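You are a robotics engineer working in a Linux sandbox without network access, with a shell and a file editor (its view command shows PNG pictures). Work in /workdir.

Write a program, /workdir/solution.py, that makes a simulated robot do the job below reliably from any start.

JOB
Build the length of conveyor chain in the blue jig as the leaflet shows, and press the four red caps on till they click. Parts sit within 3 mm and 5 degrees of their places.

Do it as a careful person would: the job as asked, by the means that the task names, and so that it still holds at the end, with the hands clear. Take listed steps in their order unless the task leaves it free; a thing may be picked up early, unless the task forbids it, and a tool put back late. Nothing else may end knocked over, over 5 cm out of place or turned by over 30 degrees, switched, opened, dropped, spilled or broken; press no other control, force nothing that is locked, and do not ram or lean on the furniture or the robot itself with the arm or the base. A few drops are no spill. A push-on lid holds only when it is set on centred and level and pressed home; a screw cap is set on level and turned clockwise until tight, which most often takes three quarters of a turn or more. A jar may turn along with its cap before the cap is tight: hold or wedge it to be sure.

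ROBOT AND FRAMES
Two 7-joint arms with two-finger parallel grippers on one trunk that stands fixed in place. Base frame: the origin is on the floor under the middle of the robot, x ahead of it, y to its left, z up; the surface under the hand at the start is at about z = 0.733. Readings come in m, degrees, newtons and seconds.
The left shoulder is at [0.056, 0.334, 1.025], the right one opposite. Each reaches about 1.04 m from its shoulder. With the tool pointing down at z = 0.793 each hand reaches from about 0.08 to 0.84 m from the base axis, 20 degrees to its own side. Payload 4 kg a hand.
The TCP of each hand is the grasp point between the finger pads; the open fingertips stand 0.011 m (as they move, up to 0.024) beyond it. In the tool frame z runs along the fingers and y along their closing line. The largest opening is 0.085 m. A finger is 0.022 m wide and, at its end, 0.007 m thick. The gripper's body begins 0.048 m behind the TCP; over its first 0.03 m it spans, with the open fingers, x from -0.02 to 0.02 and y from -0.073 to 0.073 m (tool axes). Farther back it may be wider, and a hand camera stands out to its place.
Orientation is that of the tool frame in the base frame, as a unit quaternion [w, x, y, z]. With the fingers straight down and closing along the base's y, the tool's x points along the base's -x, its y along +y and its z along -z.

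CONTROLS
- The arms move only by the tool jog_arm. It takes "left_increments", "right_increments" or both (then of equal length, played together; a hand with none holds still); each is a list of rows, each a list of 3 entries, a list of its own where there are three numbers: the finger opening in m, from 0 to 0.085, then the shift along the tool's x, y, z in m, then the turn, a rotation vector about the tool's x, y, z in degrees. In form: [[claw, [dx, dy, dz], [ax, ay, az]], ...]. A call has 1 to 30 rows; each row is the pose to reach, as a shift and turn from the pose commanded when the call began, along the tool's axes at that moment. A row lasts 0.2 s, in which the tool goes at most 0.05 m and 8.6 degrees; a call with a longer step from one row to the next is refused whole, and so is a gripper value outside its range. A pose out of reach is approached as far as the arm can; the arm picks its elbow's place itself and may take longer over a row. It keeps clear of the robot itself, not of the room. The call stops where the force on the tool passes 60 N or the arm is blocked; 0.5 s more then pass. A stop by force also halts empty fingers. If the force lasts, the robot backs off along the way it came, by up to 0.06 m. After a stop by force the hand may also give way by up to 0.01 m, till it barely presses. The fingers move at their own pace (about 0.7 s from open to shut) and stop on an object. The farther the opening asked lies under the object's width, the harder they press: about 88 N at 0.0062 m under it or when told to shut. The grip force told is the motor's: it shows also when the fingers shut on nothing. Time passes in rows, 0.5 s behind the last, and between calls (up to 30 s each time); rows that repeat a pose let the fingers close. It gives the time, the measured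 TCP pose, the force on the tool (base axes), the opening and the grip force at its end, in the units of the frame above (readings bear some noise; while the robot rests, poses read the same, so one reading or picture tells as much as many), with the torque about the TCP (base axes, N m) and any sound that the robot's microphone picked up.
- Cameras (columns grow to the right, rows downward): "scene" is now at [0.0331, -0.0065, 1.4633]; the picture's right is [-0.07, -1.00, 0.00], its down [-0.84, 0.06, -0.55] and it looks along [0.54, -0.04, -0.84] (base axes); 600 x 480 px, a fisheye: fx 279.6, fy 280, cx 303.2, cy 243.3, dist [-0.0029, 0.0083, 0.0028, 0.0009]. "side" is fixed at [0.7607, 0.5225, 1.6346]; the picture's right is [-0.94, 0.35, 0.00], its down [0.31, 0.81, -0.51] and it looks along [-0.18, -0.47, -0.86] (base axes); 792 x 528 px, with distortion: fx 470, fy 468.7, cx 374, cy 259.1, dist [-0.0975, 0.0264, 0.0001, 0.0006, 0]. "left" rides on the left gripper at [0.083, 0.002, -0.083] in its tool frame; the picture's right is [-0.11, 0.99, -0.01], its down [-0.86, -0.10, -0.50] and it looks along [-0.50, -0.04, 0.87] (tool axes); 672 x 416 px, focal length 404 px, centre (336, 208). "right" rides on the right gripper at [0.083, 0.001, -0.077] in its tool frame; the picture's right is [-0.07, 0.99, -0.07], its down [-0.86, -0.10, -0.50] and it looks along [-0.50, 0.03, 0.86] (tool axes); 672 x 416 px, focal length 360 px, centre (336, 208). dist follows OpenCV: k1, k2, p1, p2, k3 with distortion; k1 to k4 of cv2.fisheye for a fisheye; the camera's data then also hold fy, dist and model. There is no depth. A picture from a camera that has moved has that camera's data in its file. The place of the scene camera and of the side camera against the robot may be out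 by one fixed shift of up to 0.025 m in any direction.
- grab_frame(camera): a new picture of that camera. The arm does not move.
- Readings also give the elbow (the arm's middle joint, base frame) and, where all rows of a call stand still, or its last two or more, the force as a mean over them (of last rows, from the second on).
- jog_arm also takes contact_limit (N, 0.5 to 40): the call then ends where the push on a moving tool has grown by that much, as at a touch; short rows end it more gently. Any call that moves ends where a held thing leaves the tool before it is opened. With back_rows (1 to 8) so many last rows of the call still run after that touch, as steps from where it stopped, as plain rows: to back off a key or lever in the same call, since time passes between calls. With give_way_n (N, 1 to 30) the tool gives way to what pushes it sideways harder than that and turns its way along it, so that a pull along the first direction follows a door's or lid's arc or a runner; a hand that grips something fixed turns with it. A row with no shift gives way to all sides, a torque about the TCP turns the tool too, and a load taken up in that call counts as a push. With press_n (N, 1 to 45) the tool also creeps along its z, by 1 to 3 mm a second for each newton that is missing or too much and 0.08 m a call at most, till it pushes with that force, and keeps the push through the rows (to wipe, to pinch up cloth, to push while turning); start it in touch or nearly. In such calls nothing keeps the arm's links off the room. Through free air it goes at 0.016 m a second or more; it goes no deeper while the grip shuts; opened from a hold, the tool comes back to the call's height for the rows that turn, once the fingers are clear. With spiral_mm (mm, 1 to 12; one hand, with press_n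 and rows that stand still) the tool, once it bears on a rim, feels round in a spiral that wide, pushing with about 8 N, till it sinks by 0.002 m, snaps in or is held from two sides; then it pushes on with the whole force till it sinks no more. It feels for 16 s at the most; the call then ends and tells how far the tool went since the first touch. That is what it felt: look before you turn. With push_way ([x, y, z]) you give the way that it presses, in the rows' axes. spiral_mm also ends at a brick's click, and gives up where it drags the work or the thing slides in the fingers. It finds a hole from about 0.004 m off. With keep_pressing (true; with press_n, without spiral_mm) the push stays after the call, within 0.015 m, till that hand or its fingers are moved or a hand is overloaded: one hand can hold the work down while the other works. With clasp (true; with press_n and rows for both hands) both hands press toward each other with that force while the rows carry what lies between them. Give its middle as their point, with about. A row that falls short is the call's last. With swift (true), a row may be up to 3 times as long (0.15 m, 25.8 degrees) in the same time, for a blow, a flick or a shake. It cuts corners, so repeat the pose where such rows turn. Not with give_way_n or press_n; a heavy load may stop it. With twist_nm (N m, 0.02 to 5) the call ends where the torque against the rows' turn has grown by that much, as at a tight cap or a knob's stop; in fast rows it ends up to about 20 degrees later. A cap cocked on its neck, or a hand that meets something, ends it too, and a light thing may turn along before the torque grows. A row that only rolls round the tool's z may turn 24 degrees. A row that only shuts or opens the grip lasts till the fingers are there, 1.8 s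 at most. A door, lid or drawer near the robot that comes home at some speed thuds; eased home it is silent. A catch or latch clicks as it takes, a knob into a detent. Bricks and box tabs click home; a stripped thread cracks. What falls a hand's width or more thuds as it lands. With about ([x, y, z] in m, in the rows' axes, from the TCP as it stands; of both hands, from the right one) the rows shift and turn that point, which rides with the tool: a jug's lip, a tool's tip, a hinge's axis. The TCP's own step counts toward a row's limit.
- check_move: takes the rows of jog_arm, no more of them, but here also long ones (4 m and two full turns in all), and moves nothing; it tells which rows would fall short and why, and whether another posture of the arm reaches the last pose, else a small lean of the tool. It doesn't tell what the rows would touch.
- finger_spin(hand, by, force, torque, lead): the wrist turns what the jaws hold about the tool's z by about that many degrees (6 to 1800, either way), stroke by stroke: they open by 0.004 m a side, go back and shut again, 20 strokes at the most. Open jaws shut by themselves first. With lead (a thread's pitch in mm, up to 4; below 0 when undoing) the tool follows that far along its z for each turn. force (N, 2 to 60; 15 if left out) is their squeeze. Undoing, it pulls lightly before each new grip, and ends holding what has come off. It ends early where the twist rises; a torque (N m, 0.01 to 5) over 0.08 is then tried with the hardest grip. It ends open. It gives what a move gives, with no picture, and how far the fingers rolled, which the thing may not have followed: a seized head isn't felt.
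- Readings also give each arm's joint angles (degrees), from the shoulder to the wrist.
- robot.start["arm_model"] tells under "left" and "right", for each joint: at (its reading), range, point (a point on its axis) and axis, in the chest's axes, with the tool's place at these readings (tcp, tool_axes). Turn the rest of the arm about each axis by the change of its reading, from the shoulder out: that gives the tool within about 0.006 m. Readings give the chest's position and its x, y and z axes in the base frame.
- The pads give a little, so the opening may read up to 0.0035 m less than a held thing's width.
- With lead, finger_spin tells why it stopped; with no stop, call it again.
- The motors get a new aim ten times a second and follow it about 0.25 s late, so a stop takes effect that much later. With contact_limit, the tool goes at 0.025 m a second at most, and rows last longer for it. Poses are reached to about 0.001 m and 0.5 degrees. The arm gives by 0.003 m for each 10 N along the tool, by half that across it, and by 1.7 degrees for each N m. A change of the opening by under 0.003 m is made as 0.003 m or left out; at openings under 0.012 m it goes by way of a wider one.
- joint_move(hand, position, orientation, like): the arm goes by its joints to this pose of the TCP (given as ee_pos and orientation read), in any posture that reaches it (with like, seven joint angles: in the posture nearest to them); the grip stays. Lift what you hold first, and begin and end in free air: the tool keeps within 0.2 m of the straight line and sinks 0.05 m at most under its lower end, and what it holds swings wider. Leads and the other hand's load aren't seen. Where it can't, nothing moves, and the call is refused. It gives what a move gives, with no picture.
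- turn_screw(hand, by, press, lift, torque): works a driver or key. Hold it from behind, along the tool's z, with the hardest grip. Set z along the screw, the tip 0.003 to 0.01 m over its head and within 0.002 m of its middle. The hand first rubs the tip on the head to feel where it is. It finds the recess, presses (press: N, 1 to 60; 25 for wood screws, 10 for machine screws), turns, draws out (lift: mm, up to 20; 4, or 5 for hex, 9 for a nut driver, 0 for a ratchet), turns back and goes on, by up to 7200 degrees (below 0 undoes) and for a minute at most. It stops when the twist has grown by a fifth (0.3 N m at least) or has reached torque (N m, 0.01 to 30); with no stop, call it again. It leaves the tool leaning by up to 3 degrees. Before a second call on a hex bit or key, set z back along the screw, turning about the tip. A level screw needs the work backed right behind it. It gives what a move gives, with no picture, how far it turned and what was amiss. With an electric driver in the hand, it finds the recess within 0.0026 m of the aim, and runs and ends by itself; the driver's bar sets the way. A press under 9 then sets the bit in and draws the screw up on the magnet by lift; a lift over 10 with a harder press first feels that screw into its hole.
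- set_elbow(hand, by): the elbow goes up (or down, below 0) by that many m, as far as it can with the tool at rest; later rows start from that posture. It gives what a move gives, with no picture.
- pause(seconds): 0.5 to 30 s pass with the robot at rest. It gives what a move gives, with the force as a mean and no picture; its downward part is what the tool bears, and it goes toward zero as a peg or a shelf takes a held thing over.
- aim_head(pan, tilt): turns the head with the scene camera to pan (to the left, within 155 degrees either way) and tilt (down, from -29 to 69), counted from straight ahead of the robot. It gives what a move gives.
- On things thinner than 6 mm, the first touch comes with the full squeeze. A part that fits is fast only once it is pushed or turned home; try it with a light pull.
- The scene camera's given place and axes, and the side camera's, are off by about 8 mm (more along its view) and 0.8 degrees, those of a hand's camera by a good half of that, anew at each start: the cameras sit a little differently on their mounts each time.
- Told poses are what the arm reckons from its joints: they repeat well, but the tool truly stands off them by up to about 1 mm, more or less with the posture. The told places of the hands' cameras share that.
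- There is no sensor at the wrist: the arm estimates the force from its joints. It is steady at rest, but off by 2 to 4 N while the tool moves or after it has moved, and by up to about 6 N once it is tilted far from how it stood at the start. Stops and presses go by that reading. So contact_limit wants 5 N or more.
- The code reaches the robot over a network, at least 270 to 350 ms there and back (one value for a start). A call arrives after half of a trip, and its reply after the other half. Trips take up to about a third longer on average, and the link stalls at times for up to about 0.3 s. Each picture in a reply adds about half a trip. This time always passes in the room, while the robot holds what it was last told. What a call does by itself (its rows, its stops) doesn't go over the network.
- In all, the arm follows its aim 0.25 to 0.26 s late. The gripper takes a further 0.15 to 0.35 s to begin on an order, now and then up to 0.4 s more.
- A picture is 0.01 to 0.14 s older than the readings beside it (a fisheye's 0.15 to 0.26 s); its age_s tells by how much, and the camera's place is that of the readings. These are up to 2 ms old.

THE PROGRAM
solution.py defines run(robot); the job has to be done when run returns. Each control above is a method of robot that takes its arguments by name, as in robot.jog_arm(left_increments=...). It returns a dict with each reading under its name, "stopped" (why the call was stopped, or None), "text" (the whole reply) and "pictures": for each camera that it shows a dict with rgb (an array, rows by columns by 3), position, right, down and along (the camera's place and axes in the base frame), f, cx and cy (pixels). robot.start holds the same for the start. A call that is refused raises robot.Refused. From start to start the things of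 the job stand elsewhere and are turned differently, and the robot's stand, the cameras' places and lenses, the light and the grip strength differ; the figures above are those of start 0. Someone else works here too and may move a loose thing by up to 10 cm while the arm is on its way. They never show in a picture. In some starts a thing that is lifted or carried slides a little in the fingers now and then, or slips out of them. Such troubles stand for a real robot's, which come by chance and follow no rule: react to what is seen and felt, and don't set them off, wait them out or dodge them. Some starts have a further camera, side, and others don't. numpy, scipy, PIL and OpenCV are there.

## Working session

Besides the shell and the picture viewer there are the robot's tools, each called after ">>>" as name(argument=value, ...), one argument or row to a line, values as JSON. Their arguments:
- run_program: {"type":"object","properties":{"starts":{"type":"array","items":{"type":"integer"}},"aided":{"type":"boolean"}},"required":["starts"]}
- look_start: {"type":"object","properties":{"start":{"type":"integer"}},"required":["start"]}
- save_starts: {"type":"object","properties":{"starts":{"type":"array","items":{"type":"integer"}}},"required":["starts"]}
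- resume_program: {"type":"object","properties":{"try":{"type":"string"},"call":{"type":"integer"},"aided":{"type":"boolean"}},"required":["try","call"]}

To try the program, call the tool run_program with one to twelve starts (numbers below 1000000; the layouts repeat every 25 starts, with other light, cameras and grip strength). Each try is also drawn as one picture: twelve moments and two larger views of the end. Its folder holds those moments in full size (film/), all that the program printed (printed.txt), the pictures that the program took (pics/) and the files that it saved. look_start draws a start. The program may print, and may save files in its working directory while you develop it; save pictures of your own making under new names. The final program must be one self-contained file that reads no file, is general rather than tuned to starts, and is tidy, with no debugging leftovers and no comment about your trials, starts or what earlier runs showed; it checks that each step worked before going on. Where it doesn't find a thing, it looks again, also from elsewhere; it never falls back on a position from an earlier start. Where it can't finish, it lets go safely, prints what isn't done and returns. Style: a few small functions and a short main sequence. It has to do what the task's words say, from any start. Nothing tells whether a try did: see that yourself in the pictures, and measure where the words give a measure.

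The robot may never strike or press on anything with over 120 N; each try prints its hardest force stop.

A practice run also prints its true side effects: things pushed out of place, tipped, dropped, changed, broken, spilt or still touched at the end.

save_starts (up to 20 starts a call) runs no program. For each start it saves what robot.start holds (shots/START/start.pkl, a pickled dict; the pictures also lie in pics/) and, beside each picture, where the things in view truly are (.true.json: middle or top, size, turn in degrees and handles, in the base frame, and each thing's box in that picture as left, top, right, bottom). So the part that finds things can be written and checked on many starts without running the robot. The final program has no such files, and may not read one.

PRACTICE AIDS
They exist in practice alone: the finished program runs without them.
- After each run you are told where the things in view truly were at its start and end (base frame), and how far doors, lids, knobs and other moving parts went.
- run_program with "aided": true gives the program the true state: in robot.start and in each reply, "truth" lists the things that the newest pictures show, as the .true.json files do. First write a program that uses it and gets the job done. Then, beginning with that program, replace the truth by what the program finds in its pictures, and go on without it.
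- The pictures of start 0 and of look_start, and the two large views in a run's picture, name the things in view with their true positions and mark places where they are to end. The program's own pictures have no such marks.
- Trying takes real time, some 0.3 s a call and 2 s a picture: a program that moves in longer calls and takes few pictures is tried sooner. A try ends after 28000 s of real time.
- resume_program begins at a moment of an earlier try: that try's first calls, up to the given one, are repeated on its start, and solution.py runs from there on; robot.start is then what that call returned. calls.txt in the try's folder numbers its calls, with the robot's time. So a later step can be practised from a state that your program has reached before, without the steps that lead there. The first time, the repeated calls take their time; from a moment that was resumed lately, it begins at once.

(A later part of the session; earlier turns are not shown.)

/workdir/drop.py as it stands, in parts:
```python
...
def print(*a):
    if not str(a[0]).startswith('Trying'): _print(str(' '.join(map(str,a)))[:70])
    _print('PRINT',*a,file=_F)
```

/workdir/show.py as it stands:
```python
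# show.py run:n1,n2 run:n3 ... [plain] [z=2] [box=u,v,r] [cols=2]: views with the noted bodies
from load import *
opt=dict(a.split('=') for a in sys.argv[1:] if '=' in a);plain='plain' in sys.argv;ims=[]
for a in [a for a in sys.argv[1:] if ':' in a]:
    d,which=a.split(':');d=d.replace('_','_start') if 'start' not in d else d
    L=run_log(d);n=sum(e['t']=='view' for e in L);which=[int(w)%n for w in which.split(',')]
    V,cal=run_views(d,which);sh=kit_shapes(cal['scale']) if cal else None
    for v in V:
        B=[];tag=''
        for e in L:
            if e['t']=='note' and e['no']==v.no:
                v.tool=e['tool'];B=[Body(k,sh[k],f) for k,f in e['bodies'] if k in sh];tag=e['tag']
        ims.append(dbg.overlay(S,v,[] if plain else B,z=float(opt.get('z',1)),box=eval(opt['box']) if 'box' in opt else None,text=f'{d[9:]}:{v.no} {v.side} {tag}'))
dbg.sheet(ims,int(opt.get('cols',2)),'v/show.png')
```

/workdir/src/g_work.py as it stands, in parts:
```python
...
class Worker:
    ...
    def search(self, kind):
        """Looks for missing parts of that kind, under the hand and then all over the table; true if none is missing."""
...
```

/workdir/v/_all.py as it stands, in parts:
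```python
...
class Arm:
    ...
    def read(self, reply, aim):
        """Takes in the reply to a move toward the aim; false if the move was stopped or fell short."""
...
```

```bash
cd /workdir && awk '/kind=outer plate number=2/,/kind=cap number=3/' runs/018_start104/notes.txt | cut -c1-170 | sed -n 1,150p
```

```text
===== kind=outer plate number=2
  374 joi r 1003.1 [0.7262, -0.2876, 0.8406] H-86 L20 R0 g84.6 F [-1.5, -1.3, 0.6]
close v62 sup 0.9 288 cost=0.88 tilt=[0]
  377 jog r 1007.3 [0.7262, -0.2874, 0.8409] H-86 L20 R0 g37.4 F [-1.5, -1.3, 1.0]
  378 jog r 1010.7 [0.7261, -0.2866, 0.7757] H-86 L20 R0 g37.4 F [0.1, 0.3, 1.3] contact_limit=10
  379 jog r 1014.6 [0.7262, -0.287, 0.7588] H-86 L20 R0 g37.4 F [-0.3, -0.4, 1.7] contact_limit=6
  380 jog r 1016.7 [0.7262, -0.2869, 0.7591] H-86 L20 R0 g29.3 F [-0.3, -0.5, 1.9]
  381 jog r 1018.9 [0.7261, -0.2868, 0.8411] H-86 L20 R0 g29.3 F [-0.1, -0.7, -0.5]
  382 joi r 1024.3 [0.631, -0.1374, 0.8553] H5 L2 R-2 g29.3 F [0.1, -0.8, 0.6]
  383 joi r 1029.5 [0.5362, 0.0183, 0.8382] H93 L20 R0 g29.3 F [-0.3, -1.6, 0.1]
held d [-0.3, 0.2, -0.0] [0.2, 0.7, 0.0] v63 sup 0.83 190
seat jig [-0.2, 0.3, 0.0] [-0.01, -0.02, 0.07] v63 sup 0.63 327
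  386 jog r 1035.1 [0.5759, 0.0581, 0.8127] H93 L20 R1 g29.3 F [0.7, -0.8, 0.6] contact_limit=15
  387 jog r 1040.3 [0.5766, 0.0582, 0.7895] H93 L20 R1 g29.3 F [-0.9, 2.4, 4.6] contact_limit=6
short mm=[0.08, 0.28, -0.36]
  388 jog r 1041.8 [0.5763, 0.0579, 0.7878] H93 L21 R1 g38.6 F [0.7, 1.4, 1.7]
  389 jog r 1043.8 [0.5763, 0.0578, 0.8418] H93 L21 R1 g38.6 F [1.5, -0.2, 2.5]
  390 jog r 1045.6 [0.5761, 0.0577, 0.8412] H93 L21 R1 g85.0 F [1.4, -0.2, 2.4]
  391 joi r 1052.2 [0.5751, 0.0807, 0.8679] H0 L10 R0 g85.0 F [1.9, -0.7, 1.5]
check d [0.1, 0.1, 0.0] [0.0, 0.0, -0.1] v64 sup 0.86 237 colour=True
===== kind=outer plate number=-2
  394 joi r 1059.1 [0.8191, -0.251, 0.8384] H-63 L50 R-8 g85.0 F [-0.8, -0.7, 1.7]
close v65 sup 0.86 256 cost=2.71 tilt=[0]
  397 jog r 1063.0 [0.819, -0.2506, 0.8383] H-63 L50 R-8 g37.4 F [-0.6, -0.6, 1.0]
  398 jog r 1066.6 [0.818, -0.2517, 0.773] H-63 L50 R-8 g37.4 F [-1.6, -1.6, 2.8] contact_limit=10
  399 jog r 1070.4 [0.8189, -0.2512, 0.7557] H-64 L50 R-8 g37.4 F [-1.6, -1.2, 1.7] contact_limit=6
  400 jog r 1072.3 [0.819, -0.2512, 0.756] H-63 L50 R-8 g29.6 F [-1.6, -1.7, 1.9]
  401 jog r 1074.5 [0.8192, -0.2508, 0.8378] H-63 L50 R-8 g29.6 F [-1.4, -1.1, 1.4]
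  402 joi r 1077.2 [0.5174, -0.0076, 0.836] H-78 L50 R-8 g29.6 F [-1.5, -0.1, -0.4]
held d [0.8, -3.1, 1.6] [-2.6, -0.3, 2.1] v66 sup 0.55 180
seat jig [-0.5, 0.2, 0.0] [0.01, 0.03, 0.03] v66 sup 0.76 345
  405 jog r 1083.0 [0.5754, -0.0289, 0.809] H-80 L50 R-5 g29.6 F [-2.6, 0.6, 0.3] contact_limit=15
  406 jog r 1086.3 [0.576, -0.0287, 0.8004] H-80 L50 R-5 g29.6 F [-2.0, -0.4, 0.6] contact_limit=6 stopped in row 12 (right hand): the force on the tool changed by as muc
  407 jog r 1088.8 [0.5759, -0.0281, 0.7998] H-80 L50 R-5 g29.6 F [-1.4, -0.1, 0.3] contact_limit=10 stopped in row 9 (right hand): the force on the tool changed by as mu
short mm=[0.49, 0.93, 14.3]
  408 jog r 1101.3 [0.5756, -0.0278, 0.7964] H-80 L51 R-5 g29.6 F [-3.8, -1.8, 2.0] press_n=10 spiral_mm=3 the right tool went since the first touch: [0.0001, 0.0016, -0.
short mm=[0.19, 1.23, 10.9]
  409 jog r 1118.8 [0.5712, -0.0279, 0.7958] H-77 L52 R-5 g29.6 F [0.6, -4.0, 7.4] press_n=10 spiral_mm=3 the right tool went since the first touch: [-0.0043, -0.0005, -0
short mm=[-4.21, 1.13, 10.3]
  410 joi r 1119.8 [0.5712, -0.0279, 0.7958] H-76 L52 R-5 g29.6 F [-1.8, -0.4, 0.1]
  411 jog r 1121.6 [0.568, -0.0211, 0.8364] H-76 L51 R-5 g29.6 F [-2.1, 8.4, -16.3]
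  412 joi r 1123.0 [0.5154, -0.0086, 0.8347] H-80 L50 R-5 g29.6 F [-2.8, -1.0, -10.0]
held d [-0.5, 2.3, -1.8] [-2.3, -2.2, 6.5] v67 sup 0.83 179
seat jig [-0.7, -0.1, 0.0] [-0.0, 0.02, 0.09] v67 sup 0.66 352
  415 jog r 1128.8 [0.5759, -0.0275, 0.8116] H-86 L52 R-3 g29.6 F [-2.8, -0.9, 1.3] contact_limit=15 right hand out of reach, approached as far as the arm can: row 15 (ro
  416 jog r 1132.2 [0.5772, -0.0285, 0.7988] H-86 L52 R-3 g29.6 F [-1.3, -0.4, -0.9] contact_limit=6 right hand out of reach, approached as far as the arm can: row 13 (ro
  417 jog r 1134.5 [0.5772, -0.0281, 0.7946] H-86 L53 R-3 g29.6 F [-1.5, -0.6, -0.7] contact_limit=10 right hand out of reach, approached as far as the arm can: row 7 (ro
short mm=[-2.55, -0.7, 7.68]
  418 jog r 1147.3 [0.577, -0.0283, 0.7873] H-86 L52 R-3 g29.6 F [-2.5, -0.7, 0.0] press_n=10 spiral_mm=3 right hand out of reach, approached as far as the arm can: row 3
short mm=[-2.75, -0.9, 0.38]
  419 jog r 1148.7 [0.5771, -0.0283, 0.7875] H-86 L52 R-3 g38.6 F [-2.4, -0.9, 0.8]
  420 joi r 1149.7 [0.577, -0.0284, 0.7873] H-86 L52 R-3 g38.6 F [-2.4, -0.8, 0.8]
  421 jog r 1151.7 [0.5768, -0.0279, 0.8412] H-86 L52 R-3 g38.6 F [-0.8, -2.6, 0.5]
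  422 jog r 1153.4 [0.577, -0.0284, 0.841] H-86 L52 R-3 g85.0 F [-1.0, -2.5, 0.8]
  423 joi r 1156.2 [0.5763, -0.0253, 0.8587] H-50 L21 R15 g85.0 F [-0.9, -1.5, 0.6]
  424 joi r 1159.6 [0.5799, -0.018, 0.8684] H0 L10 R0 g85.0 F [-1.1, 1.2, 2.2]
check d [-0.8, -1.5, 0.0] [0.0, 0.0, -0.0] v68 sup 0.2 235 colour=False
  427 joi r 1170.0 [0.5522, -0.0672, 0.8611] H75 L30 R-0 g85.0 F [-0.7, 1.0, 1.3]
check d [0.1, 0.5, -11.6] [0.1, -0.0, -0.0] v69 sup 0.82 108 colour=False
  430 joi r 1178.7 [0.5512, -0.0282, 0.8566] H21 L-8 R4 g85.0 F [-0.3, -1.1, 1.6]
  431 joi r 1185.4 [0.555, 0.0178, 0.8491] H-45 L45 R0 g85.0 F [-2.0, 1.4, 3.1]
check d [2.2, 0.2, 15.5] [-0.1, 0.1, 0.1] v70 sup 0.27 283 colour=False
  434 joi r 1190.3 [0.5332, 0.0418, 0.876] H0 L25 R0 g85.0 F [-0.6, 0.9, 1.7]
search v71 lost=None lacks=True
search v71 sup 0.94 259 lost=outer plate lacks=False
drag shift=[-12.18, -15.87, 0.0]
  437 joi r 1215.4 [0.5973, -0.0008, 0.8569] H33 L5 R-10 g85.0 F [-0.1, 0.4, 1.7]
  438 joi r 1220.8 [0.6586, -0.0396, 0.841] H69 L40 R-11 g85.0 F [0.0, 1.6, 1.2]
  439 jog r 1222.7 [0.6587, -0.0395, 0.8412] H69 L40 R-11 g0.0 F [0.0, 1.6, 1.1]
  440 jog r 1226.3 [0.6589, -0.0397, 0.7734] H70 L40 R-11 g0.0 F [1.1, 1.0, 2.8] contact_limit=10
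  441 jog r 1231.5 [0.6595, -0.0394, 0.7507] H70 L40 R-11 g0.0 F [-0.6, -0.8, 5.2] contact_limit=6
  442 jog r 1233.9 [0.6483, -0.054, 0.7506] H70 L40 R-11 g0.0 F [1.3, 2.1, 10.2] press_n=10
  443 joi r 1235.0 [0.6482, -0.054, 0.751] H70 L40 R-11 g0.0 F [0.8, 1.3, 3.0]
  444 jog r 1237.8 [0.6477, -0.054, 0.8414] H70 L40 R-11 g0.0 F [1.5, -0.4, 1.8]
  445 jog r 1239.6 [0.6477, -0.0541, 0.841] H70 L40 R-11 g85.0 F [1.5, -0.3, 1.9]
  446 joi r 1244.6 [0.6373, -0.0455, 0.8574] H34 L10 R-10 g85.0 F [0.9, -0.5, 1.5]
  447 joi r 1249.3 [0.6256, -0.0302, 0.8755] H0 L25 R-0 g85.0 F [-0.7, -0.1, 2.9]
search v72 lost=None lacks=True
search v72 sup 0.77 281 lost=outer plate lacks=False
drag shift=[2.61, -19.83, 0.0]
  450 joi r 1273.0 [0.6378, -0.0447, 0.8571] H34 L11 R-10 g85.0 F [0.4, -0.7, 1.5]
  451 joi r 1277.9 [0.6483, -0.0539, 0.8412] H70 L40 R-12 g85.0 F [0.1, 0.7, 2.3]
  452 jog r 1279.9 [0.6483, -0.0539, 0.8412] H70 L40 R-12 g0.0 F [0.1, 0.7, 2.3]
  453 jog r 1283.5 [0.6488, -0.0541, 0.7714] H70 L40 R-11 g0.0 F [-0.1, -0.6, 2.1] contact_limit=10
  454 jog r 1288.8 [0.6491, -0.0535, 0.751] H70 L40 R-11 g0.0 F [-0.8, 0.1, 3.8] contact_limit=6 stopped in row 22 (right hand): the force on the tool changed by as much 
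  455 jog r 1291.2 [0.6519, -0.0715, 0.7506] H70 L41 R-11 g0.0 F [-0.4, 1.7, 9.8] press_n=10
  456 joi r 1292.2 [0.6519, -0.0719, 0.751] H70 L41 R-11 g0.0 F [-0.5, 1.0, 4.2]
  457 jog r 1295.0 [0.6513, -0.0713, 0.8409] H70 L40 R-11 g0.0 F [-0.5, 1.3, 2.7]
  458 jog r 1296.9 [0.6517, -0.0714, 0.841] H70 L40 R-11 g85.0 F [-0.3, 1.5, 2.5]
  459 joi r 1302.0 [0.6409, -0.0622, 0.8569] H34 L9 R-11 g85.0 F [0.2, 0.9, 1.4]
  460 joi r 1306.9 [0.6296, -0.0471, 0.8757] H0 L25 R0 g85.0 F [0.1, 0.5, 1.8]
search v73 lost=None lacks=True
search v73 sup 0.78 280 lost=outer plate lacks=False
  463 joi r 1316.9 [0.6525, -0.0478, 0.8415] H-80 L-0 R0 g85.0 F [-0.4, -0.8, 0.5]
close v74 sup 0.81 288 cost=2.62 tilt=[0]
  466 jog r 1321.4 [0.652, -0.0465, 0.8411] H-80 L-0 R0 g38.2 F [-0.5, -0.4, 0.5]
  467 jog r 1325.4 [0.6525, -0.0473, 0.7617] H-80 L-0 R0 g38.2 F [-0.9, 0.0, 1.0] contact_limit=10
  468 jog r 1329.2 [0.6525, -0.0473, 0.7444] H-80 L-0 R0 g38.2 F [-0.9, -0.4, 1.2] contact_limit=6
  469 jog r 1331.3 [0.6527, -0.0473, 0.7453] H-80 L-0 R0 g29.3 F [-0.5, -0.1, 3.1]
  470 jog r 1334.0 [0.6526, -0.0468, 0.8414] H-80 L-0 R0 g29.3 F [-1.3, 1.0, -0.2]
  471 joi r 1335.3 [0.642, -0.0461, 0.84] H-87 L-0 R-0 g29.3 F [-1.2, 0.7, 1.4]
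held d [0.4, -0.0, -0.0] [-0.1, -0.1, -0.3] v75 sup 0.84 212
seat jig [0.2, 0.1, 0.0] [0.0, 0.04, -0.06] v75 sup 0.74 446
  474 jog r 1341.3 [0.5823, -0.0465, 0.8146] H-87 L-0 R-0 g29.3 F [-0.4, 0.6, 0.0] contact_limit=15
  475 jog r 1346.5 [0.582, -0.047, 0.7885] H-87 L-0 R0 g29.3 F [-2.2, 0.0, -0.4] contact_limit=6
short mm=[0.13, -0.43, -2.62]
  476 jog r 1347.9 [0.5822, -0.047, 0.7891] H-87 L-0 R-0 g38.6 F [-2.0, -0.5, 1.1]
  477 jog r 1350.0 [0.5814, -0.0465, 0.8406] H-87 L-0 R-0 g38.6 F [-1.3, 0.2, 0.3]
  478 jog r 1351.6 [0.5814, -0.0463, 0.8411] H-87 L-0 R-0 g85.0 F [-1.2, 0.3, 0.3]
  479 joi r 1356.3 [0.5796, -0.0175, 0.8684] H-0 L10 R-0 g85.0 F [-1.1, -0.2, 0.9]
check d [-0.0, -1.4, 0.0] [0.0, 0.0, -0.1] v76 sup 0.18 237 colour=False
  482 joi r 1366.7 [0.5526, -0.0669, 0.8613] H75 L30 R-0 g85.0 F [-0.6, 0.4, 1.5]
check d [-0.4, 1.7, 0.0] [0.0, 0.0, -0.4] v77 sup 0.36 175 colour=False
  485 joi r 1375.3 [0.5525, -0.0279, 0.8566] H21 L-6 R3 g85.0 F [-0.2, -0.4, 0.5]
  486 joi r 1381.9 [0.5553, 0.0169, 0.8493] H-45 L45 R0 g85.0 F [-0.7, -0.5, 1.5]
check d [0.9, -0.0, 14.4] [-0.0, 0.1, 0.2] v78 sup 0.24 283 colour=False
  489 joi r 1386.7 [0.533, 0.0405, 0.8753] H-0 L25 R0 g85.0 F [-0.8, 0.1, 1.6]
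search v79 lost=None lacks=True
search v79 lost=outer plate lacks=True
  492 joi r 1400.7 [0.5373, 0.0416, 0.8757] H75 L10 R-0 g85.0 F [0.0, -0.2, 1.4]
search v80 lost=None lacks=True
search v80 lost=outer plate lacks=True
  495 joi r 1415.3 [0.5828, 0.0052, 0.8754] H-75 L10 R0 g85.0 F [-0.5, -0.9, 0.9]
search v81 lost=None lacks=True
search v81 lost=outer plate lacks=True
  498 joi r 1424.9 [0.5293, 0.0222, 0.9209] H-46 L24 R2 g85.0 F [-0.5, -1.1, 0.5]
  499 joi r 1427.6 [0.476, 0.0459, 0.9632] H0 L40 R0 g85.0 F [-0.6, 0.3, 2.4]
search v82 lost=None lacks=True
search v82 sup 0.82 290 lost=outer plate lacks=False
  502 joi r 1444.9 [0.5499, 0.0653, 0.8452] H64 L15 R12 g85.0 F [-0.3, 0.5, 2.8]
close v83 sup 0.66 283 cost=1.9 tilt=[12]
  505 jog r 1449.5 [0.5508, 0.0646, 0.8465] H64 L15 R10 g37.8 F [-0.2, -0.8, 1.6]
  506 jog r 1451.8 [0.5484, 0.0657, 0.8135] H64 L15 R10 g37.8 F [0.2, 0.5, 0.9] contact_limit=10
  507 jog r 1455.7 [0.5511, 0.065, 0.7971] H64 L15 R10 g37.8 F [-0.2, 1.0, 0.9] contact_limit=6
  508 jog r 1457.9 [0.5511, 0.065, 0.7976] H64 L15 R10 g29.6 F [-0.3, 1.0, 1.1]
  509 jog r 1459.7 [0.5512, 0.0646, 0.846] H64 L15 R10 g29.6 F [0.2, 1.1, -0.7]
  510 joi r 1463.1 [0.5488, -0.0086, 0.8539] H80 L11 R1 g29.6 F [0.2, -0.5, 0.3]
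  511 joi r 1466.2 [0.5414, -0.0796, 0.8394] H92 L20 R-0 g29.6 F [-0.8, 0.7, 1.3]
held d [1.2, 0.4, -1.5] [9.3, -5.3, -0.3] v84 sup 0.85 219
seat jig [-0.2, 0.1, -0.0] [-0.0, -0.01, -0.01] v84 sup 0.75 336
  514 jog r 1471.6 [0.5772, -0.0393, 0.8142] H94 L15 R9 g29.6 F [0.4, 0.2, 1.2] contact_limit=15
  515 jog r 1476.8 [0.5768, -0.0398, 0.7893] H94 L15 R9 g29.6 F [-0.3, 0.7, 0.9] contact_limit=6
short mm=[-0.39, -0.4, -2.05]
  516 jog r 1478.2 [0.5768, -0.0392, 0.7893] H94 L15 R9 g39.4 F [-0.1, 1.1, 1.7]
  517 jog r 1480.3 [0.577, -0.0397, 0.8414] H94 L15 R9 g39.4 F [0.7, 1.2, 0.5]
  518 jog r 1482.1 [0.5769, -0.0395, 0.8409] H94 L15 R9 g85.0 F [0.8, 1.3, 0.5]
  519 joi r 1488.2 [0.5793, -0.0173, 0.8681] H-0 L10 R0 g85.0 F [0.2, 0.6, 0.8]
check d [-0.3, 1.9, -8.8] [0.0, 0.2, -0.2] v85 sup 0.2 90 colour=True
  522 joi r 1498.2 [0.5521, -0.067, 0.8614] H75 L30 R-0 g85.0 F [0.4, 0.8, 0.8]
check d [-0.1, -0.2, -7.0] [0.0, -0.0, -0.4] v86 sup 0.48 125 colour=True
```

```bash
cd /workdir && python3 show.py 018_104:65,66,67,68 && grep -E '^  (408|409) ' runs/018_start104/notes.txt
```

```text
  408 jog r 1101.3 [0.5756, -0.0278, 0.7964] H-80 L51 R-5 g29.6 F [-3.8, -1.8, 2.0] press_n=10 spiral_mm=3 the right tool went since the first touch: [0.0001, 0.0016, -0.0033] stopped in row 3 (right hand): it sank and bears again, or is held from two sides; the commanded pose is now the measured one
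  409 jog r 1118.8 [0.5712, -0.0279, 0.7958] H-77 L52 R-5 g29.6 F [0.6, -4.0, 7.4] press_n=10 spiral_mm=3 the right tool went since the first touch: [-0.0043, -0.0005, -0.0006]
```

View /workdir/v/show.png

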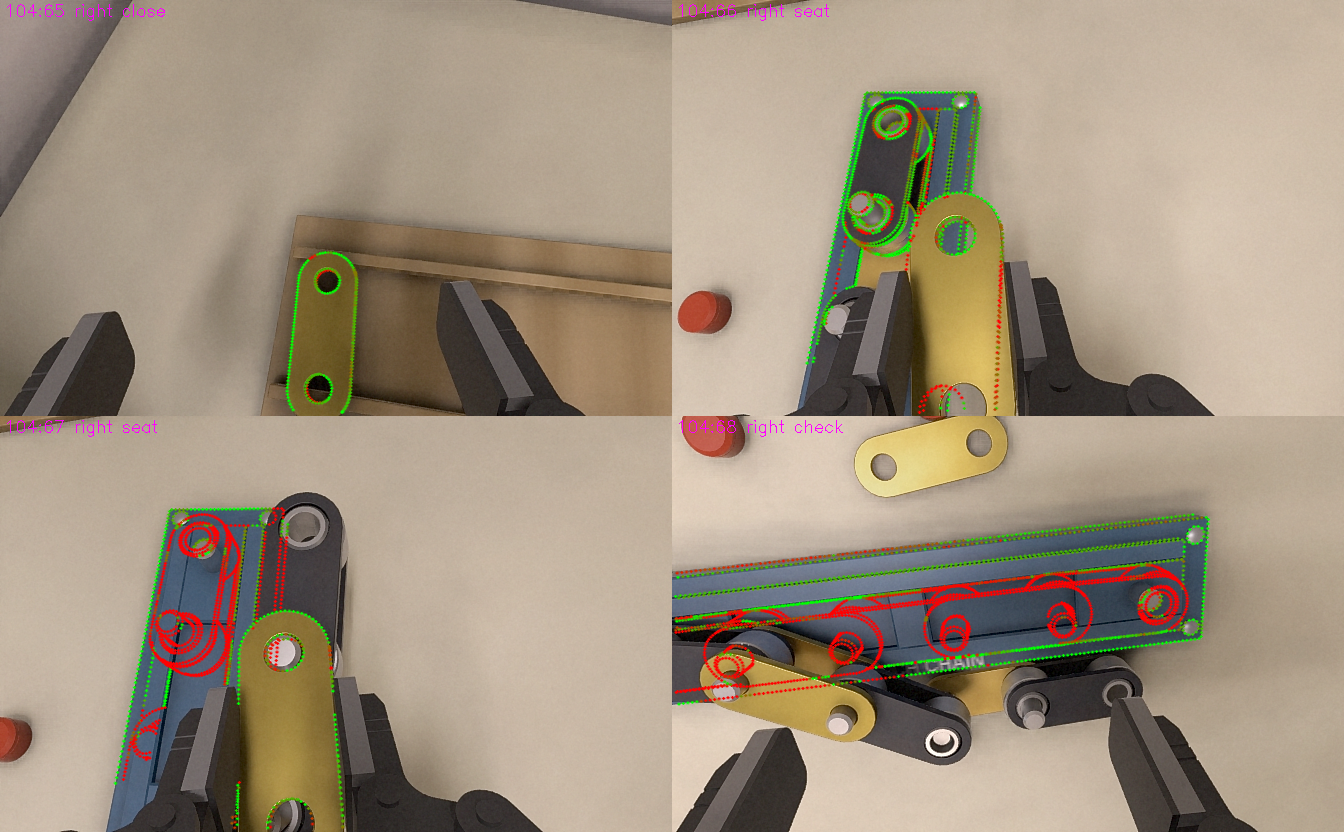

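```bash
cd /workdir && cat > t25.py <<'E'
import glob,re,numpy as np,collections
D=collections.defaultdict(list);H=collections.defaultdict(list);n=0
for f in sorted(glob.glob('runs/01[2-8]_*/notes.txt')):
    for sec in open(f).read().split('===== kind=')[1:]:
        kind=sec.split(' number')[0];L=sec.split('\n')
        for i,l in enumerate(L):
            if l.startswith('close') and i+5<len(L) and all(' jog ' in x for x in L[i+1:i+6]) and 'contact_limit=6' in L[i+3] and 'contact' not in L[i+4]+L[i+5]:
                F=[eval(re.search(r'F (\[.*?\])',x).group(1)) for x in (L[i+1],L[i+5])];D[kind].append(F[1][2]-F[0][2])
            if l.startswith('held'):
                s=float(l.split('sup ')[1].split()[0]);H[kind].append(s);n+=1
                j=i+1;sh=[]
                while j<len(L) and not L[j].startswith(('held','check','PRINT')):
                    if L[j].startswith('short'): sh.append(eval(L[j].split('=')[1])[2])
                    j+=1
                if (j<len(L) and L[j].startswith('held')) or len(sh)>1 or s<0.5: print(f[5:17],kind,l[5:],sh,L[j][:30] if j<len(L) else '')
print(n)
for k,v in D.items(): print(k,len(v),np.round(np.quantile(v,[0,.01,.5,.99,1]),1),np.round(np.quantile(H[k],[0,.02,.1,.5]),2))
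E
python3 t25.py
```

```text
013_start7/n bush link d [-0.0, -0.9, 0.0] [-0.4, -0.0, -0.6] v28 sup 0.64 384 [18.8, 2.0] check d [0.4, -0.5, 0.0] [0.0,
013_start7/n inner plate d [-0.6, 0.0, 0.0] [0.0, 0.3, -0.2] v49 sup 0.86 147 [3.44, 3.24] held d [-0.0, -0.0, -3.9] [0.3
013_start9/n bush link d [0.0, -0.0, -0.0] [-0.5, 0.1, 0.2] v29 sup 0.49 267 [0.23] check d [0.2, 0.1, 0.0] [0.0, 
014_start24/ inner plate d [0.3, 0.0, -0.0] [-0.0, 0.0, -0.2] v56 sup 0.52 256 [6.08, 5.88] held d [0.4, -0.2, -4.3] [-3.7
014_start24/ inner plate d [0.3, 0.9, -0.0] [-0.0, -0.4, -0.2] v62 sup 0.49 222 [5.76, 5.86] held d [0.4, -0.9, -5.3] [-1.4
016_start35/ cap d [0.0, 0.5, -0.0] [-0.2, -0.1, -0.0] v67 sup 0.67 92 [6.87, 1.57] check d [0.4, -0.0, 0.0] [0.0,
016_start35/ cap d [0.0, 0.0, 0.0] [-0.3, -0.1, -0.0] v70 sup 0.66 98 [6.75, 0.25] check d [0.3, 0.1, 0.0] [0.0, 
016_start47/ cap d [-0.0, 0.2, -0.0] [-0.3, 0.0, -0.0] v68 sup 0.67 103 [7.69, 1.79] check d [0.6, 0.8, 0.0] [0.0, 
017_start111 cap d [0.1, -0.4, 0.0] [-0.6, -0.1, 0.0] v77 sup 0.73 98 [6.82, 0.52] check d [0.1, -0.0, 0.0] [0.0,
017_start111 cap d [-0.1, -0.3, 0.0] [-0.4, 0.3, 0.0] v83 sup 0.74 96 [7.03, 0.63] check d [0.4, 0.3, 0.0] [0.0, 
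018_start101 cap d [0.0, 0.3, 0.0] [-0.3, 0.0, 0.0] v77 sup 0.78 95 [6.66, 2.06] check d [-0.9, 0.2, 0.0] [0.0,
018_start101 cap d [0.1, 0.2, 0.0] [-0.4, -0.0, 0.0] v87 sup 0.71 101 [7.24, 2.14] check d [-0.8, 1.0, 0.0] [0.0,
018_start104 outer plate d [0.8, -3.1, 1.6] [-2.6, -0.3, 2.1] v66 sup 0.55 180 [14.3, 10.9, 10.3] held d [-0.5, 2.3, -1.8] [-2.3
018_start104 outer plate d [-0.5, 2.3, -1.8] [-2.3, -2.2, 6.5] v67 sup 0.83 179 [7.68, 0.38] check d [-0.8, -1.5, 0.0] [0.0
018_start104 cap d [0.4, 0.1, 0.0] [-0.1, -0.4, 0.0] v88 sup 0.91 97 [13.76, 13.46] held d [0.1, -0.0, 0.0] [-0.1,
018_start104 cap d [0.1, -0.0, 0.0] [-0.1, -0.3, -0.0] v89 sup 0.9 97 [13.65, 12.15, 5.45, 5.55] held d [-0.8, 0.1, 0.3] [1.0, 
018_start104 cap d [-0.8, 0.1, 0.3] [1.0, 5.2, 0.0] v90 sup 0.93 95 [4.78, 4.98] PRINT Trying again: the cap di
018_start104 cap d [0.1, -0.3, 0.0] [-0.4, 0.0, -0.0] v93 sup 0.69 95 [4.73, 3.73] check d [0.3, -1.5, 6.5] [0.0,
018_start106 cap d [-0.1, -0.3, 0.0] [-0.1, 0.1, -0.0] v77 sup 0.91 96 [5.71, -1.39] check d [-0.5, 1.6, 0.0] [0.0,
018_start112 cap d [-0.3, 0.9, 0.0] [-0.2, -0.0, 0.0] v73 sup 0.63 96 [6.48, 1.68] check d [-0.1, 0.1, 0.0] [0.0,
018_start112 cap d [-0.3, 0.6, 0.0] [-0.3, 0.2, 0.0] v82 sup 0.84 99 [7.81, 2.11] check d [-0.2, 1.1, 0.0] [0.0,
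018_start121 cap d [0.1, -0.0, -0.0] [-0.3, 0.0, 0.0] v74 sup 0.61 104 [8.18, 0.78] check d [0.5, 1.4, 0.0] [0.0, 
964
pin link 145 [-4.6 -4.2 -1.9  0.6  2.6] [0.58 0.63 0.68 0.76]
bush link 197 [-5.  -4.3 -1.7  1.1  1.5] [0.49 0.57 0.61 0.68]
roller 352 [-4.3 -3.9 -1.1  2.   2.9] [0.52 0.6  0.66 0.73]
inner plate 163 [-4.4 -3.5 -1.4  0.6  1.4] [0.49 0.71 0.77 0.83]
outer plate 98 [-3.8 -3.5 -1.4  1.   1.2] [0.55 0.7  0.73 0.81]
cap 202 [-3.7 -3.5 -0.7  1.6  3.1] [0.55 0.58 0.61 0.69]
```

```bash
cd /workdir && awk '/PREDRAG/,0' runs/018_start107/notes.txt | cut -c1-150 | sed -n 1,44p; grep -n -B6 -A4 '60' runs/018_start106/notes.txt | grep -B6 -A4 'passed\|over 60\|60 N' | cut -c1-220; python3 show.py 018_107:73,74,75,82
```

```text
PREDRAG kind=outer plate at=[837.8, -252.2, 756.12]
drag shift=[19.83, 2.61, 0.0]
  435 joi l 1331.7 [0.4945, 0.26, 0.9608] H0 L5 R-2 g85.2 F [0.4, -1.6, -1.9]
  436 joi l 1334.2 [0.3595, 0.42, 1.0198] H-0 L0 R0 g85.2 F [0.3, -1.4, -3.5]
  437 joi r 1338.3 [0.5979, -0.3037, 0.9392] H-33 L20 R9 g85.2 F [0.6, 0.3, -0.5]
  438 joi r 1341.5 [0.8341, -0.2712, 0.8581] H-50 L40 R-11 g85.2 F [-0.4, 0.2, -0.8]
  439 jog r 1343.7 [0.834, -0.2713, 0.8584] H-50 L40 R-11 g0.0 F [-0.3, 0.1, -0.9]
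  440 jog r 1346.8 [0.8341, -0.2713, 0.8043] H-50 L40 R-11 g0.0 F [1.9, 0.5, 0.1] contact_limit=10
  441 jog r 1352.0 [0.8354, -0.2708, 0.7829] H-50 L40 R-12 g0.0 F [-1.0, 0.1, 4.9] contact_limit=6
  442 jog r 1354.4 [0.8572, -0.2676, 0.7796] H-50 L40 R-12 g0.0 F [1.5, -0.2, 6.7] press_n=10
  443 joi r 1355.5 [0.8575, -0.2674, 0.7798] H-50 L40 R-12 g0.0 F [0.4, -0.5, 0.1]
  444 jog r 1357.9 [0.8569, -0.2674, 0.8585] H-50 L40 R-12 g0.0 F [0.6, 0.1, -1.1]
  445 jog r 1359.8 [0.8569, -0.2672, 0.8581] H-50 L41 R-12 g85.2 F [0.6, 0.1, -1.0]
  446 joi r 1364.8 [0.8027, -0.2478, 0.889] H-0 L25 R0 g85.2 F [0.4, -0.4, -2.0]
search v73 lost=None lacks=True
search v73 sup 0.9 281 lost=outer plate lacks=False
POSTDRAG by=[27.35, 4.42, -5.24]
===== kind=outer plate number=-2
drag shift=[19.83, 2.61, 0.0]
  449 joi r 1385.8 [0.8327, -0.2641, 0.8715] H6 L20 R-12 g85.2 F [-0.1, 0.0, 0.3]
  450 joi r 1389.6 [0.8601, -0.2739, 0.8589] H10 L40 R-12 g85.2 F [1.4, 0.8, -1.0]
  451 jog r 1391.8 [0.8602, -0.2738, 0.8591] H10 L40 R-12 g0.0 F [1.4, 0.8, -0.9]
  452 jog r 1395.3 [0.8605, -0.2747, 0.7977] H10 L40 R-12 g0.0 F [0.3, 0.2, 1.5] contact_limit=10
  453 jog r 1400.5 [0.8612, -0.274, 0.7748] H10 L40 R-12 g0.0 F [2.9, -0.2, 3.5] contact_limit=6
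  454 jog r 1403.0 [0.8809, -0.2713, 0.7677] H10 L40 R-12 g0.0 F [1.0, -0.2, 5.8] press_n=10
  455 joi r 1404.2 [0.8806, -0.2714, 0.768] H10 L40 R-12 g0.0 F [1.7, 0.4, 1.5]
  456 jog r 1407.0 [0.8806, -0.2713, 0.8587] H10 L40 R-12 g0.0 F [0.2, 0.4, -0.3]
  457 jog r 1409.0 [0.8807, -0.2716, 0.8583] H10 L40 R-12 g85.2 F [0.3, 0.3, -0.1]
  458 joi r 1413.0 [0.8264, -0.252, 0.8891] H0 L25 R-0 g85.2 F [0.7, 0.8, 0.1]
search v74 lost=None lacks=True
search v74 sup 0.94 278 lost=outer plate lacks=False
drag shift=[19.83, 2.61, 0.0]
  461 joi r 1431.4 [0.8701, -0.2226, 0.859] H25 L40 R-11 g85.2 F [1.7, 0.5, 0.1]
  462 jog r 1433.2 [0.8705, -0.2226, 0.8582] H25 L40 R-11 g0.0 F [1.8, 0.7, 0.0]
  463 jog r 1436.8 [0.8702, -0.2231, 0.7887] H25 L40 R-11 g0.0 F [0.7, 0.3, 0.8] contact_limit=10
  464 jog r 1442.1 [0.8711, -0.2226, 0.7677] H25 L40 R-11 g0.0 F [0.8, -0.9, 5.7] contact_limit=6
  465 jog r 1444.5 [0.8925, -0.2203, 0.7672] H25 L41 R-11 g0.0 F [-1.8, 0.5, 9.9] press_n=10
  466 joi r 1445.6 [0.893, -0.2205, 0.7676] H25 L41 R-11 g0.0 F [-1.4, 0.4, 2.5]
  467 jog r 1448.4 [0.8925, -0.2201, 0.8591] H25 L41 R-11 g0.0 F [0.5, 1.2, -0.2]
  468 jog r 1450.2 [0.8927, -0.2206, 0.8588] H25 L41 R-11 g85.2 F [0.5, 1.3, -0.3]
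  469 joi r 1454.6 [0.8382, -0.2008, 0.8889] H0 L25 R0 g85.2 F [0.4, -0.5, 0.2]
search v75 lost=None lacks=True
search v75 sup 0.95 288 lost=outer plate lacks=False
drag shift=[-7.65, 18.48, 0.0]
514-  539 joi r 1409.5 [0.5957, -0.0694, 0.8486] H-7 L10 R0 g21.6 F [-1.1, 0.8, 1.0]
515-held d [-0.2, -1.3, 0.0] [-0.3, 0.0, -0.0] v83 sup 0.64 95
516-seat jig [-0.3, -0.0, -0.0] [0.01, -0.01, -0.01] v83 sup 0.65 915
517-  542 jog r 1414.2 [0.6147, -0.0687, 0.8226] H-7 L10 R0 g21.6 F [0.0, 0.2, 1.1] contact_limit=15
518-  543 jog r 1418.7 [0.6153, -0.0683, 0.8082] H-7 L10 R0 g21.6 F [-1.3, 0.1, 1.7] contact_limit=6 stopped in row 18 (right hand): the force on the tool changed by as much as was asked; the commanded pose now lies on t
519-short mm=[0.51, 0.01, 3.68]
520:  544 jog r 1421.2 [0.6173, -0.0683, 0.7982] H-7 L10 R0 g22.4 F [-1.8, -0.7, 4.9] press_n=42 heard: snap stops so far: 1, the hardest at 60 N stopped in row 9 (right hand): the force on the tool passed its limit at 6
521:  545 jog r 1422.6 [0.6183, -0.0682, 0.7978] H-7 L10 R0 g31.6 F [0.0, 0.1, 3.2] stops so far: 1, the hardest at 60 N
522:  546 joi r 1423.7 [0.6181, -0.0685, 0.7978] H-7 L10 R0 g31.6 F [-0.3, -0.2, 2.3] stops so far: 1, the hardest at 60 N
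523:  547 jog r 1425.5 [0.6172, -0.0678, 0.8425] H-7 L10 R0 g31.6 F [0.6, 0.3, 0.2] stops so far: 1, the hardest at 60 N
524:  548 jog r 1427.4 [0.6175, -0.0681, 0.8422] H-7 L10 R0 g85.3 F [0.6, 0.3, 0.3] stops so far: 1, the hardest at 60 N
525:  549 joi r 1428.9 [0.6186, -0.0506, 0.8774] H0 L10 R0 g85.3 F [0.3, -0.8, -0.9] stops so far: 1, the hardest at 60 N
526:  550 pau r 1430.2 [0.6187, -0.0506, 0.8772] H0 L10 R0 g85.3 F [0.2, -0.8, -0.8] stops so far: 1, the hardest at 60 N
527-check d [0.1, 0.5, 0.0] [0.0, 0.0, 0.0] v84 sup 0.65 124 colour=True
528-===== kind=cap number=-3
529:  552 joi r 1434.1 [0.8212, -0.016, 0.8482] H-0 L30 R-0 g85.3 F [-0.1, -0.4, 0.5] stops so far: 1, the hardest at 60 N
530:  553 pau r 1435.4 [0.821, -0.0151, 0.8483] H-0 L30 R-0 g85.3 F [-0.7, -0.7, 0.0] stops so far: 1, the hardest at 60 N
531-close v85 sup 0.72 119 cost=0.81 tilt=[0]
532:  555 jog r 1438.8 [0.821, -0.0152, 0.8485] H0 L30 R-0 g30.8 F [0.3, -0.3, 0.4] stops so far: 1, the hardest at 60 N
533:  556 jog r 1443.0 [0.821, -0.0152, 0.7693] H0 L30 R-0 g30.8 F [0.3, -0.8, 0.7] contact_limit=10 stops so far: 1, the hardest at 60 N
534:  557 jog r 1446.5 [0.8209, -0.0156, 0.7537] H0 L30 R-0 g30.8 F [0.1, 0.2, 1.0] contact_limit=6 stops so far: 1, the hardest at 60 N
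535:  558 jog r 1448.1 [0.8211, -0.0154, 0.7544] H0 L30 R-0 g22.4 F [0.1, 0.3, 1.0] stops so far: 1, the hardest at 60 N
536:  559 jog r 1450.7 [0.8206, -0.0154, 0.8487] H0 L30 R-0 g22.4 F [0.3, 0.8, -1.0] stops so far: 1, the hardest at 60 N
537:  560 joi r 1453.5 [0.7027, -0.0689, 0.8493] H-11 L26 R3 g22.4 F [0.4, 0.1, -0.1] stops so far: 1, the hardest at 60 N
538:  561 joi r 1456.2 [0.5859, -0.1168, 0.8488] H-7 L30 R0 g22.4 F [0.6, 0.1, -0.2] stops so far: 1, the hardest at 60 N
539:  562 pau r 1457.5 [0.5861, -0.1168, 0.849] H-7 L30 R0 g22.4 F [0.6, 0.1, -0.3] stops so far: 1, the hardest at 60 N
540-held d [-0.1, 0.1, -0.0] [-0.0, -0.1, 0.0] v86 sup 0.83 100
541-seat jig [-0.5, -0.3, 0.0] [-0.0, 0.01, 0.0] v86 sup 0.57 457
542:  564 jog r 1460.8 [0.6069, -0.1174, 0.8231] H-7 L30 R0 g22.4 F [0.3, 0.1, 0.7] contact_limit=15 stops so far: 1, the hardest at 60 N
543:  565 jog r 1465.4 [0.6065, -0.1175, 0.8067] H-7 L30 R0 g22.4 F [0.0, 0.3, 1.6] contact_limit=6 stops so far: 1, the hardest at 60 N stopped in row 18 (right hand): the force on the tool changed by as much as was ask
544-short mm=[-0.18, 0.56, 1.63]
545:  566 jog r 1468.9 [0.6078, -0.1171, 0.7989] H-7 L31 R-0 g21.9 F [-12.8, -5.6, 43.0] press_n=42 stops so far: 1, the hardest at 60 N
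546:  567 jog r 1471.1 [0.6076, -0.1172, 0.799] H-7 L31 R-0 g31.3 F [0.6, 1.0, 0.3] stops so far: 1, the hardest at 60 N
547:  568 joi r 1472.2 [0.6076, -0.1169, 0.7993] H-7 L31 R-0 g31.3 F [0.1, 0.4, -0.6] stops so far: 1, the hardest at 60 N
548:  569 jog r 1474.1 [0.6074, -0.1172, 0.842] H-7 L31 R-0 g31.3 F [1.1, -0.4, -2.0] stops so far: 1, the hardest at 60 N
549:  570 jog r 1475.9 [0.6076, -0.1172, 0.8421] H-7 L31 R-0 g85.3 F [1.0, -0.4, -2.0] stops so far: 1, the hardest at 60 N
550:  571 joi r 1480.1 [0.6122, -0.0998, 0.8768] H-0 L10 R-0 g85.3 F [0.4, -0.1, 0.4] stops so far: 1, the hardest at 60 N
551:  572 pau r 1481.5 [0.6122, -0.0999, 0.8767] H-0 L10 R-0 g85.3 F [0.5, -0.2, 0.4] stops so far: 1, the hardest at 60 N
552-check d [0.9, 0.3, 0.0] [0.0, 0.0, -0.0] v87 sup 0.68 124 colour=True
553:  574 joi r 1484.1 [0.611, -0.1173, 0.8507] H-0 L-0 R-0 g85.3 F [0.4, -0.4, 1.5] stops so far: 1, the hardest at 60 N
554:  575 jog r 1486.6 [0.611, -0.1174, 0.851] H-0 L-0 R-0 g0.0 F [0.3, -0.5, 1.5] stops so far: 1, the hardest at 60 N
555:  576 jog r 1488.5 [0.611, -0.1171, 0.8315] H-0 L-0 R-0 g0.0 F [0.2, 0.4, 1.7] contact_limit=10 stops so far: 1, the hardest at 60 N
556:  577 jog r 1493.5 [0.6112, -0.1173, 0.8124] H-0 L-0 R-0 g0.0 F [0.3, 0.3, 2.3] contact_limit=6 stops so far: 1, the hardest at 60 N stopped in row 21 (right hand): the force on the tool changed by as much as was ask
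557:  578 jog r 1497.0 [0.6113, -0.1169, 0.8106] H0 L0 R-0 g0.0 F [-15.5, -6.3, 44.4] press_n=45 heard: snap stops so far: 1, the hardest at 60 N
558:  579 joi r 1498.2 [0.611, -0.1171, 0.8111] H-0 L-0 R-0 g0.0 F [-0.6, -1.0, 3.3] stops so far: 1, the hardest at 60 N
559:  580 jog r 1499.8 [0.6119, -0.1167, 0.8422] H0 L0 R-0 g0.0 F [-0.6, 0.2, -0.2] stops so far: 1, the hardest at 60 N
560:  581 joi r 1503.0 [0.3595, -0.3296, 1.0198] H-0 L-0 R0 g0.0 F [1.1, 0.6, 1.4] stops so far: 1, the hardest at 60 N
561-PRINT The chain is built and its caps clicked.
562-PRINT real 1950 cpu 120
```

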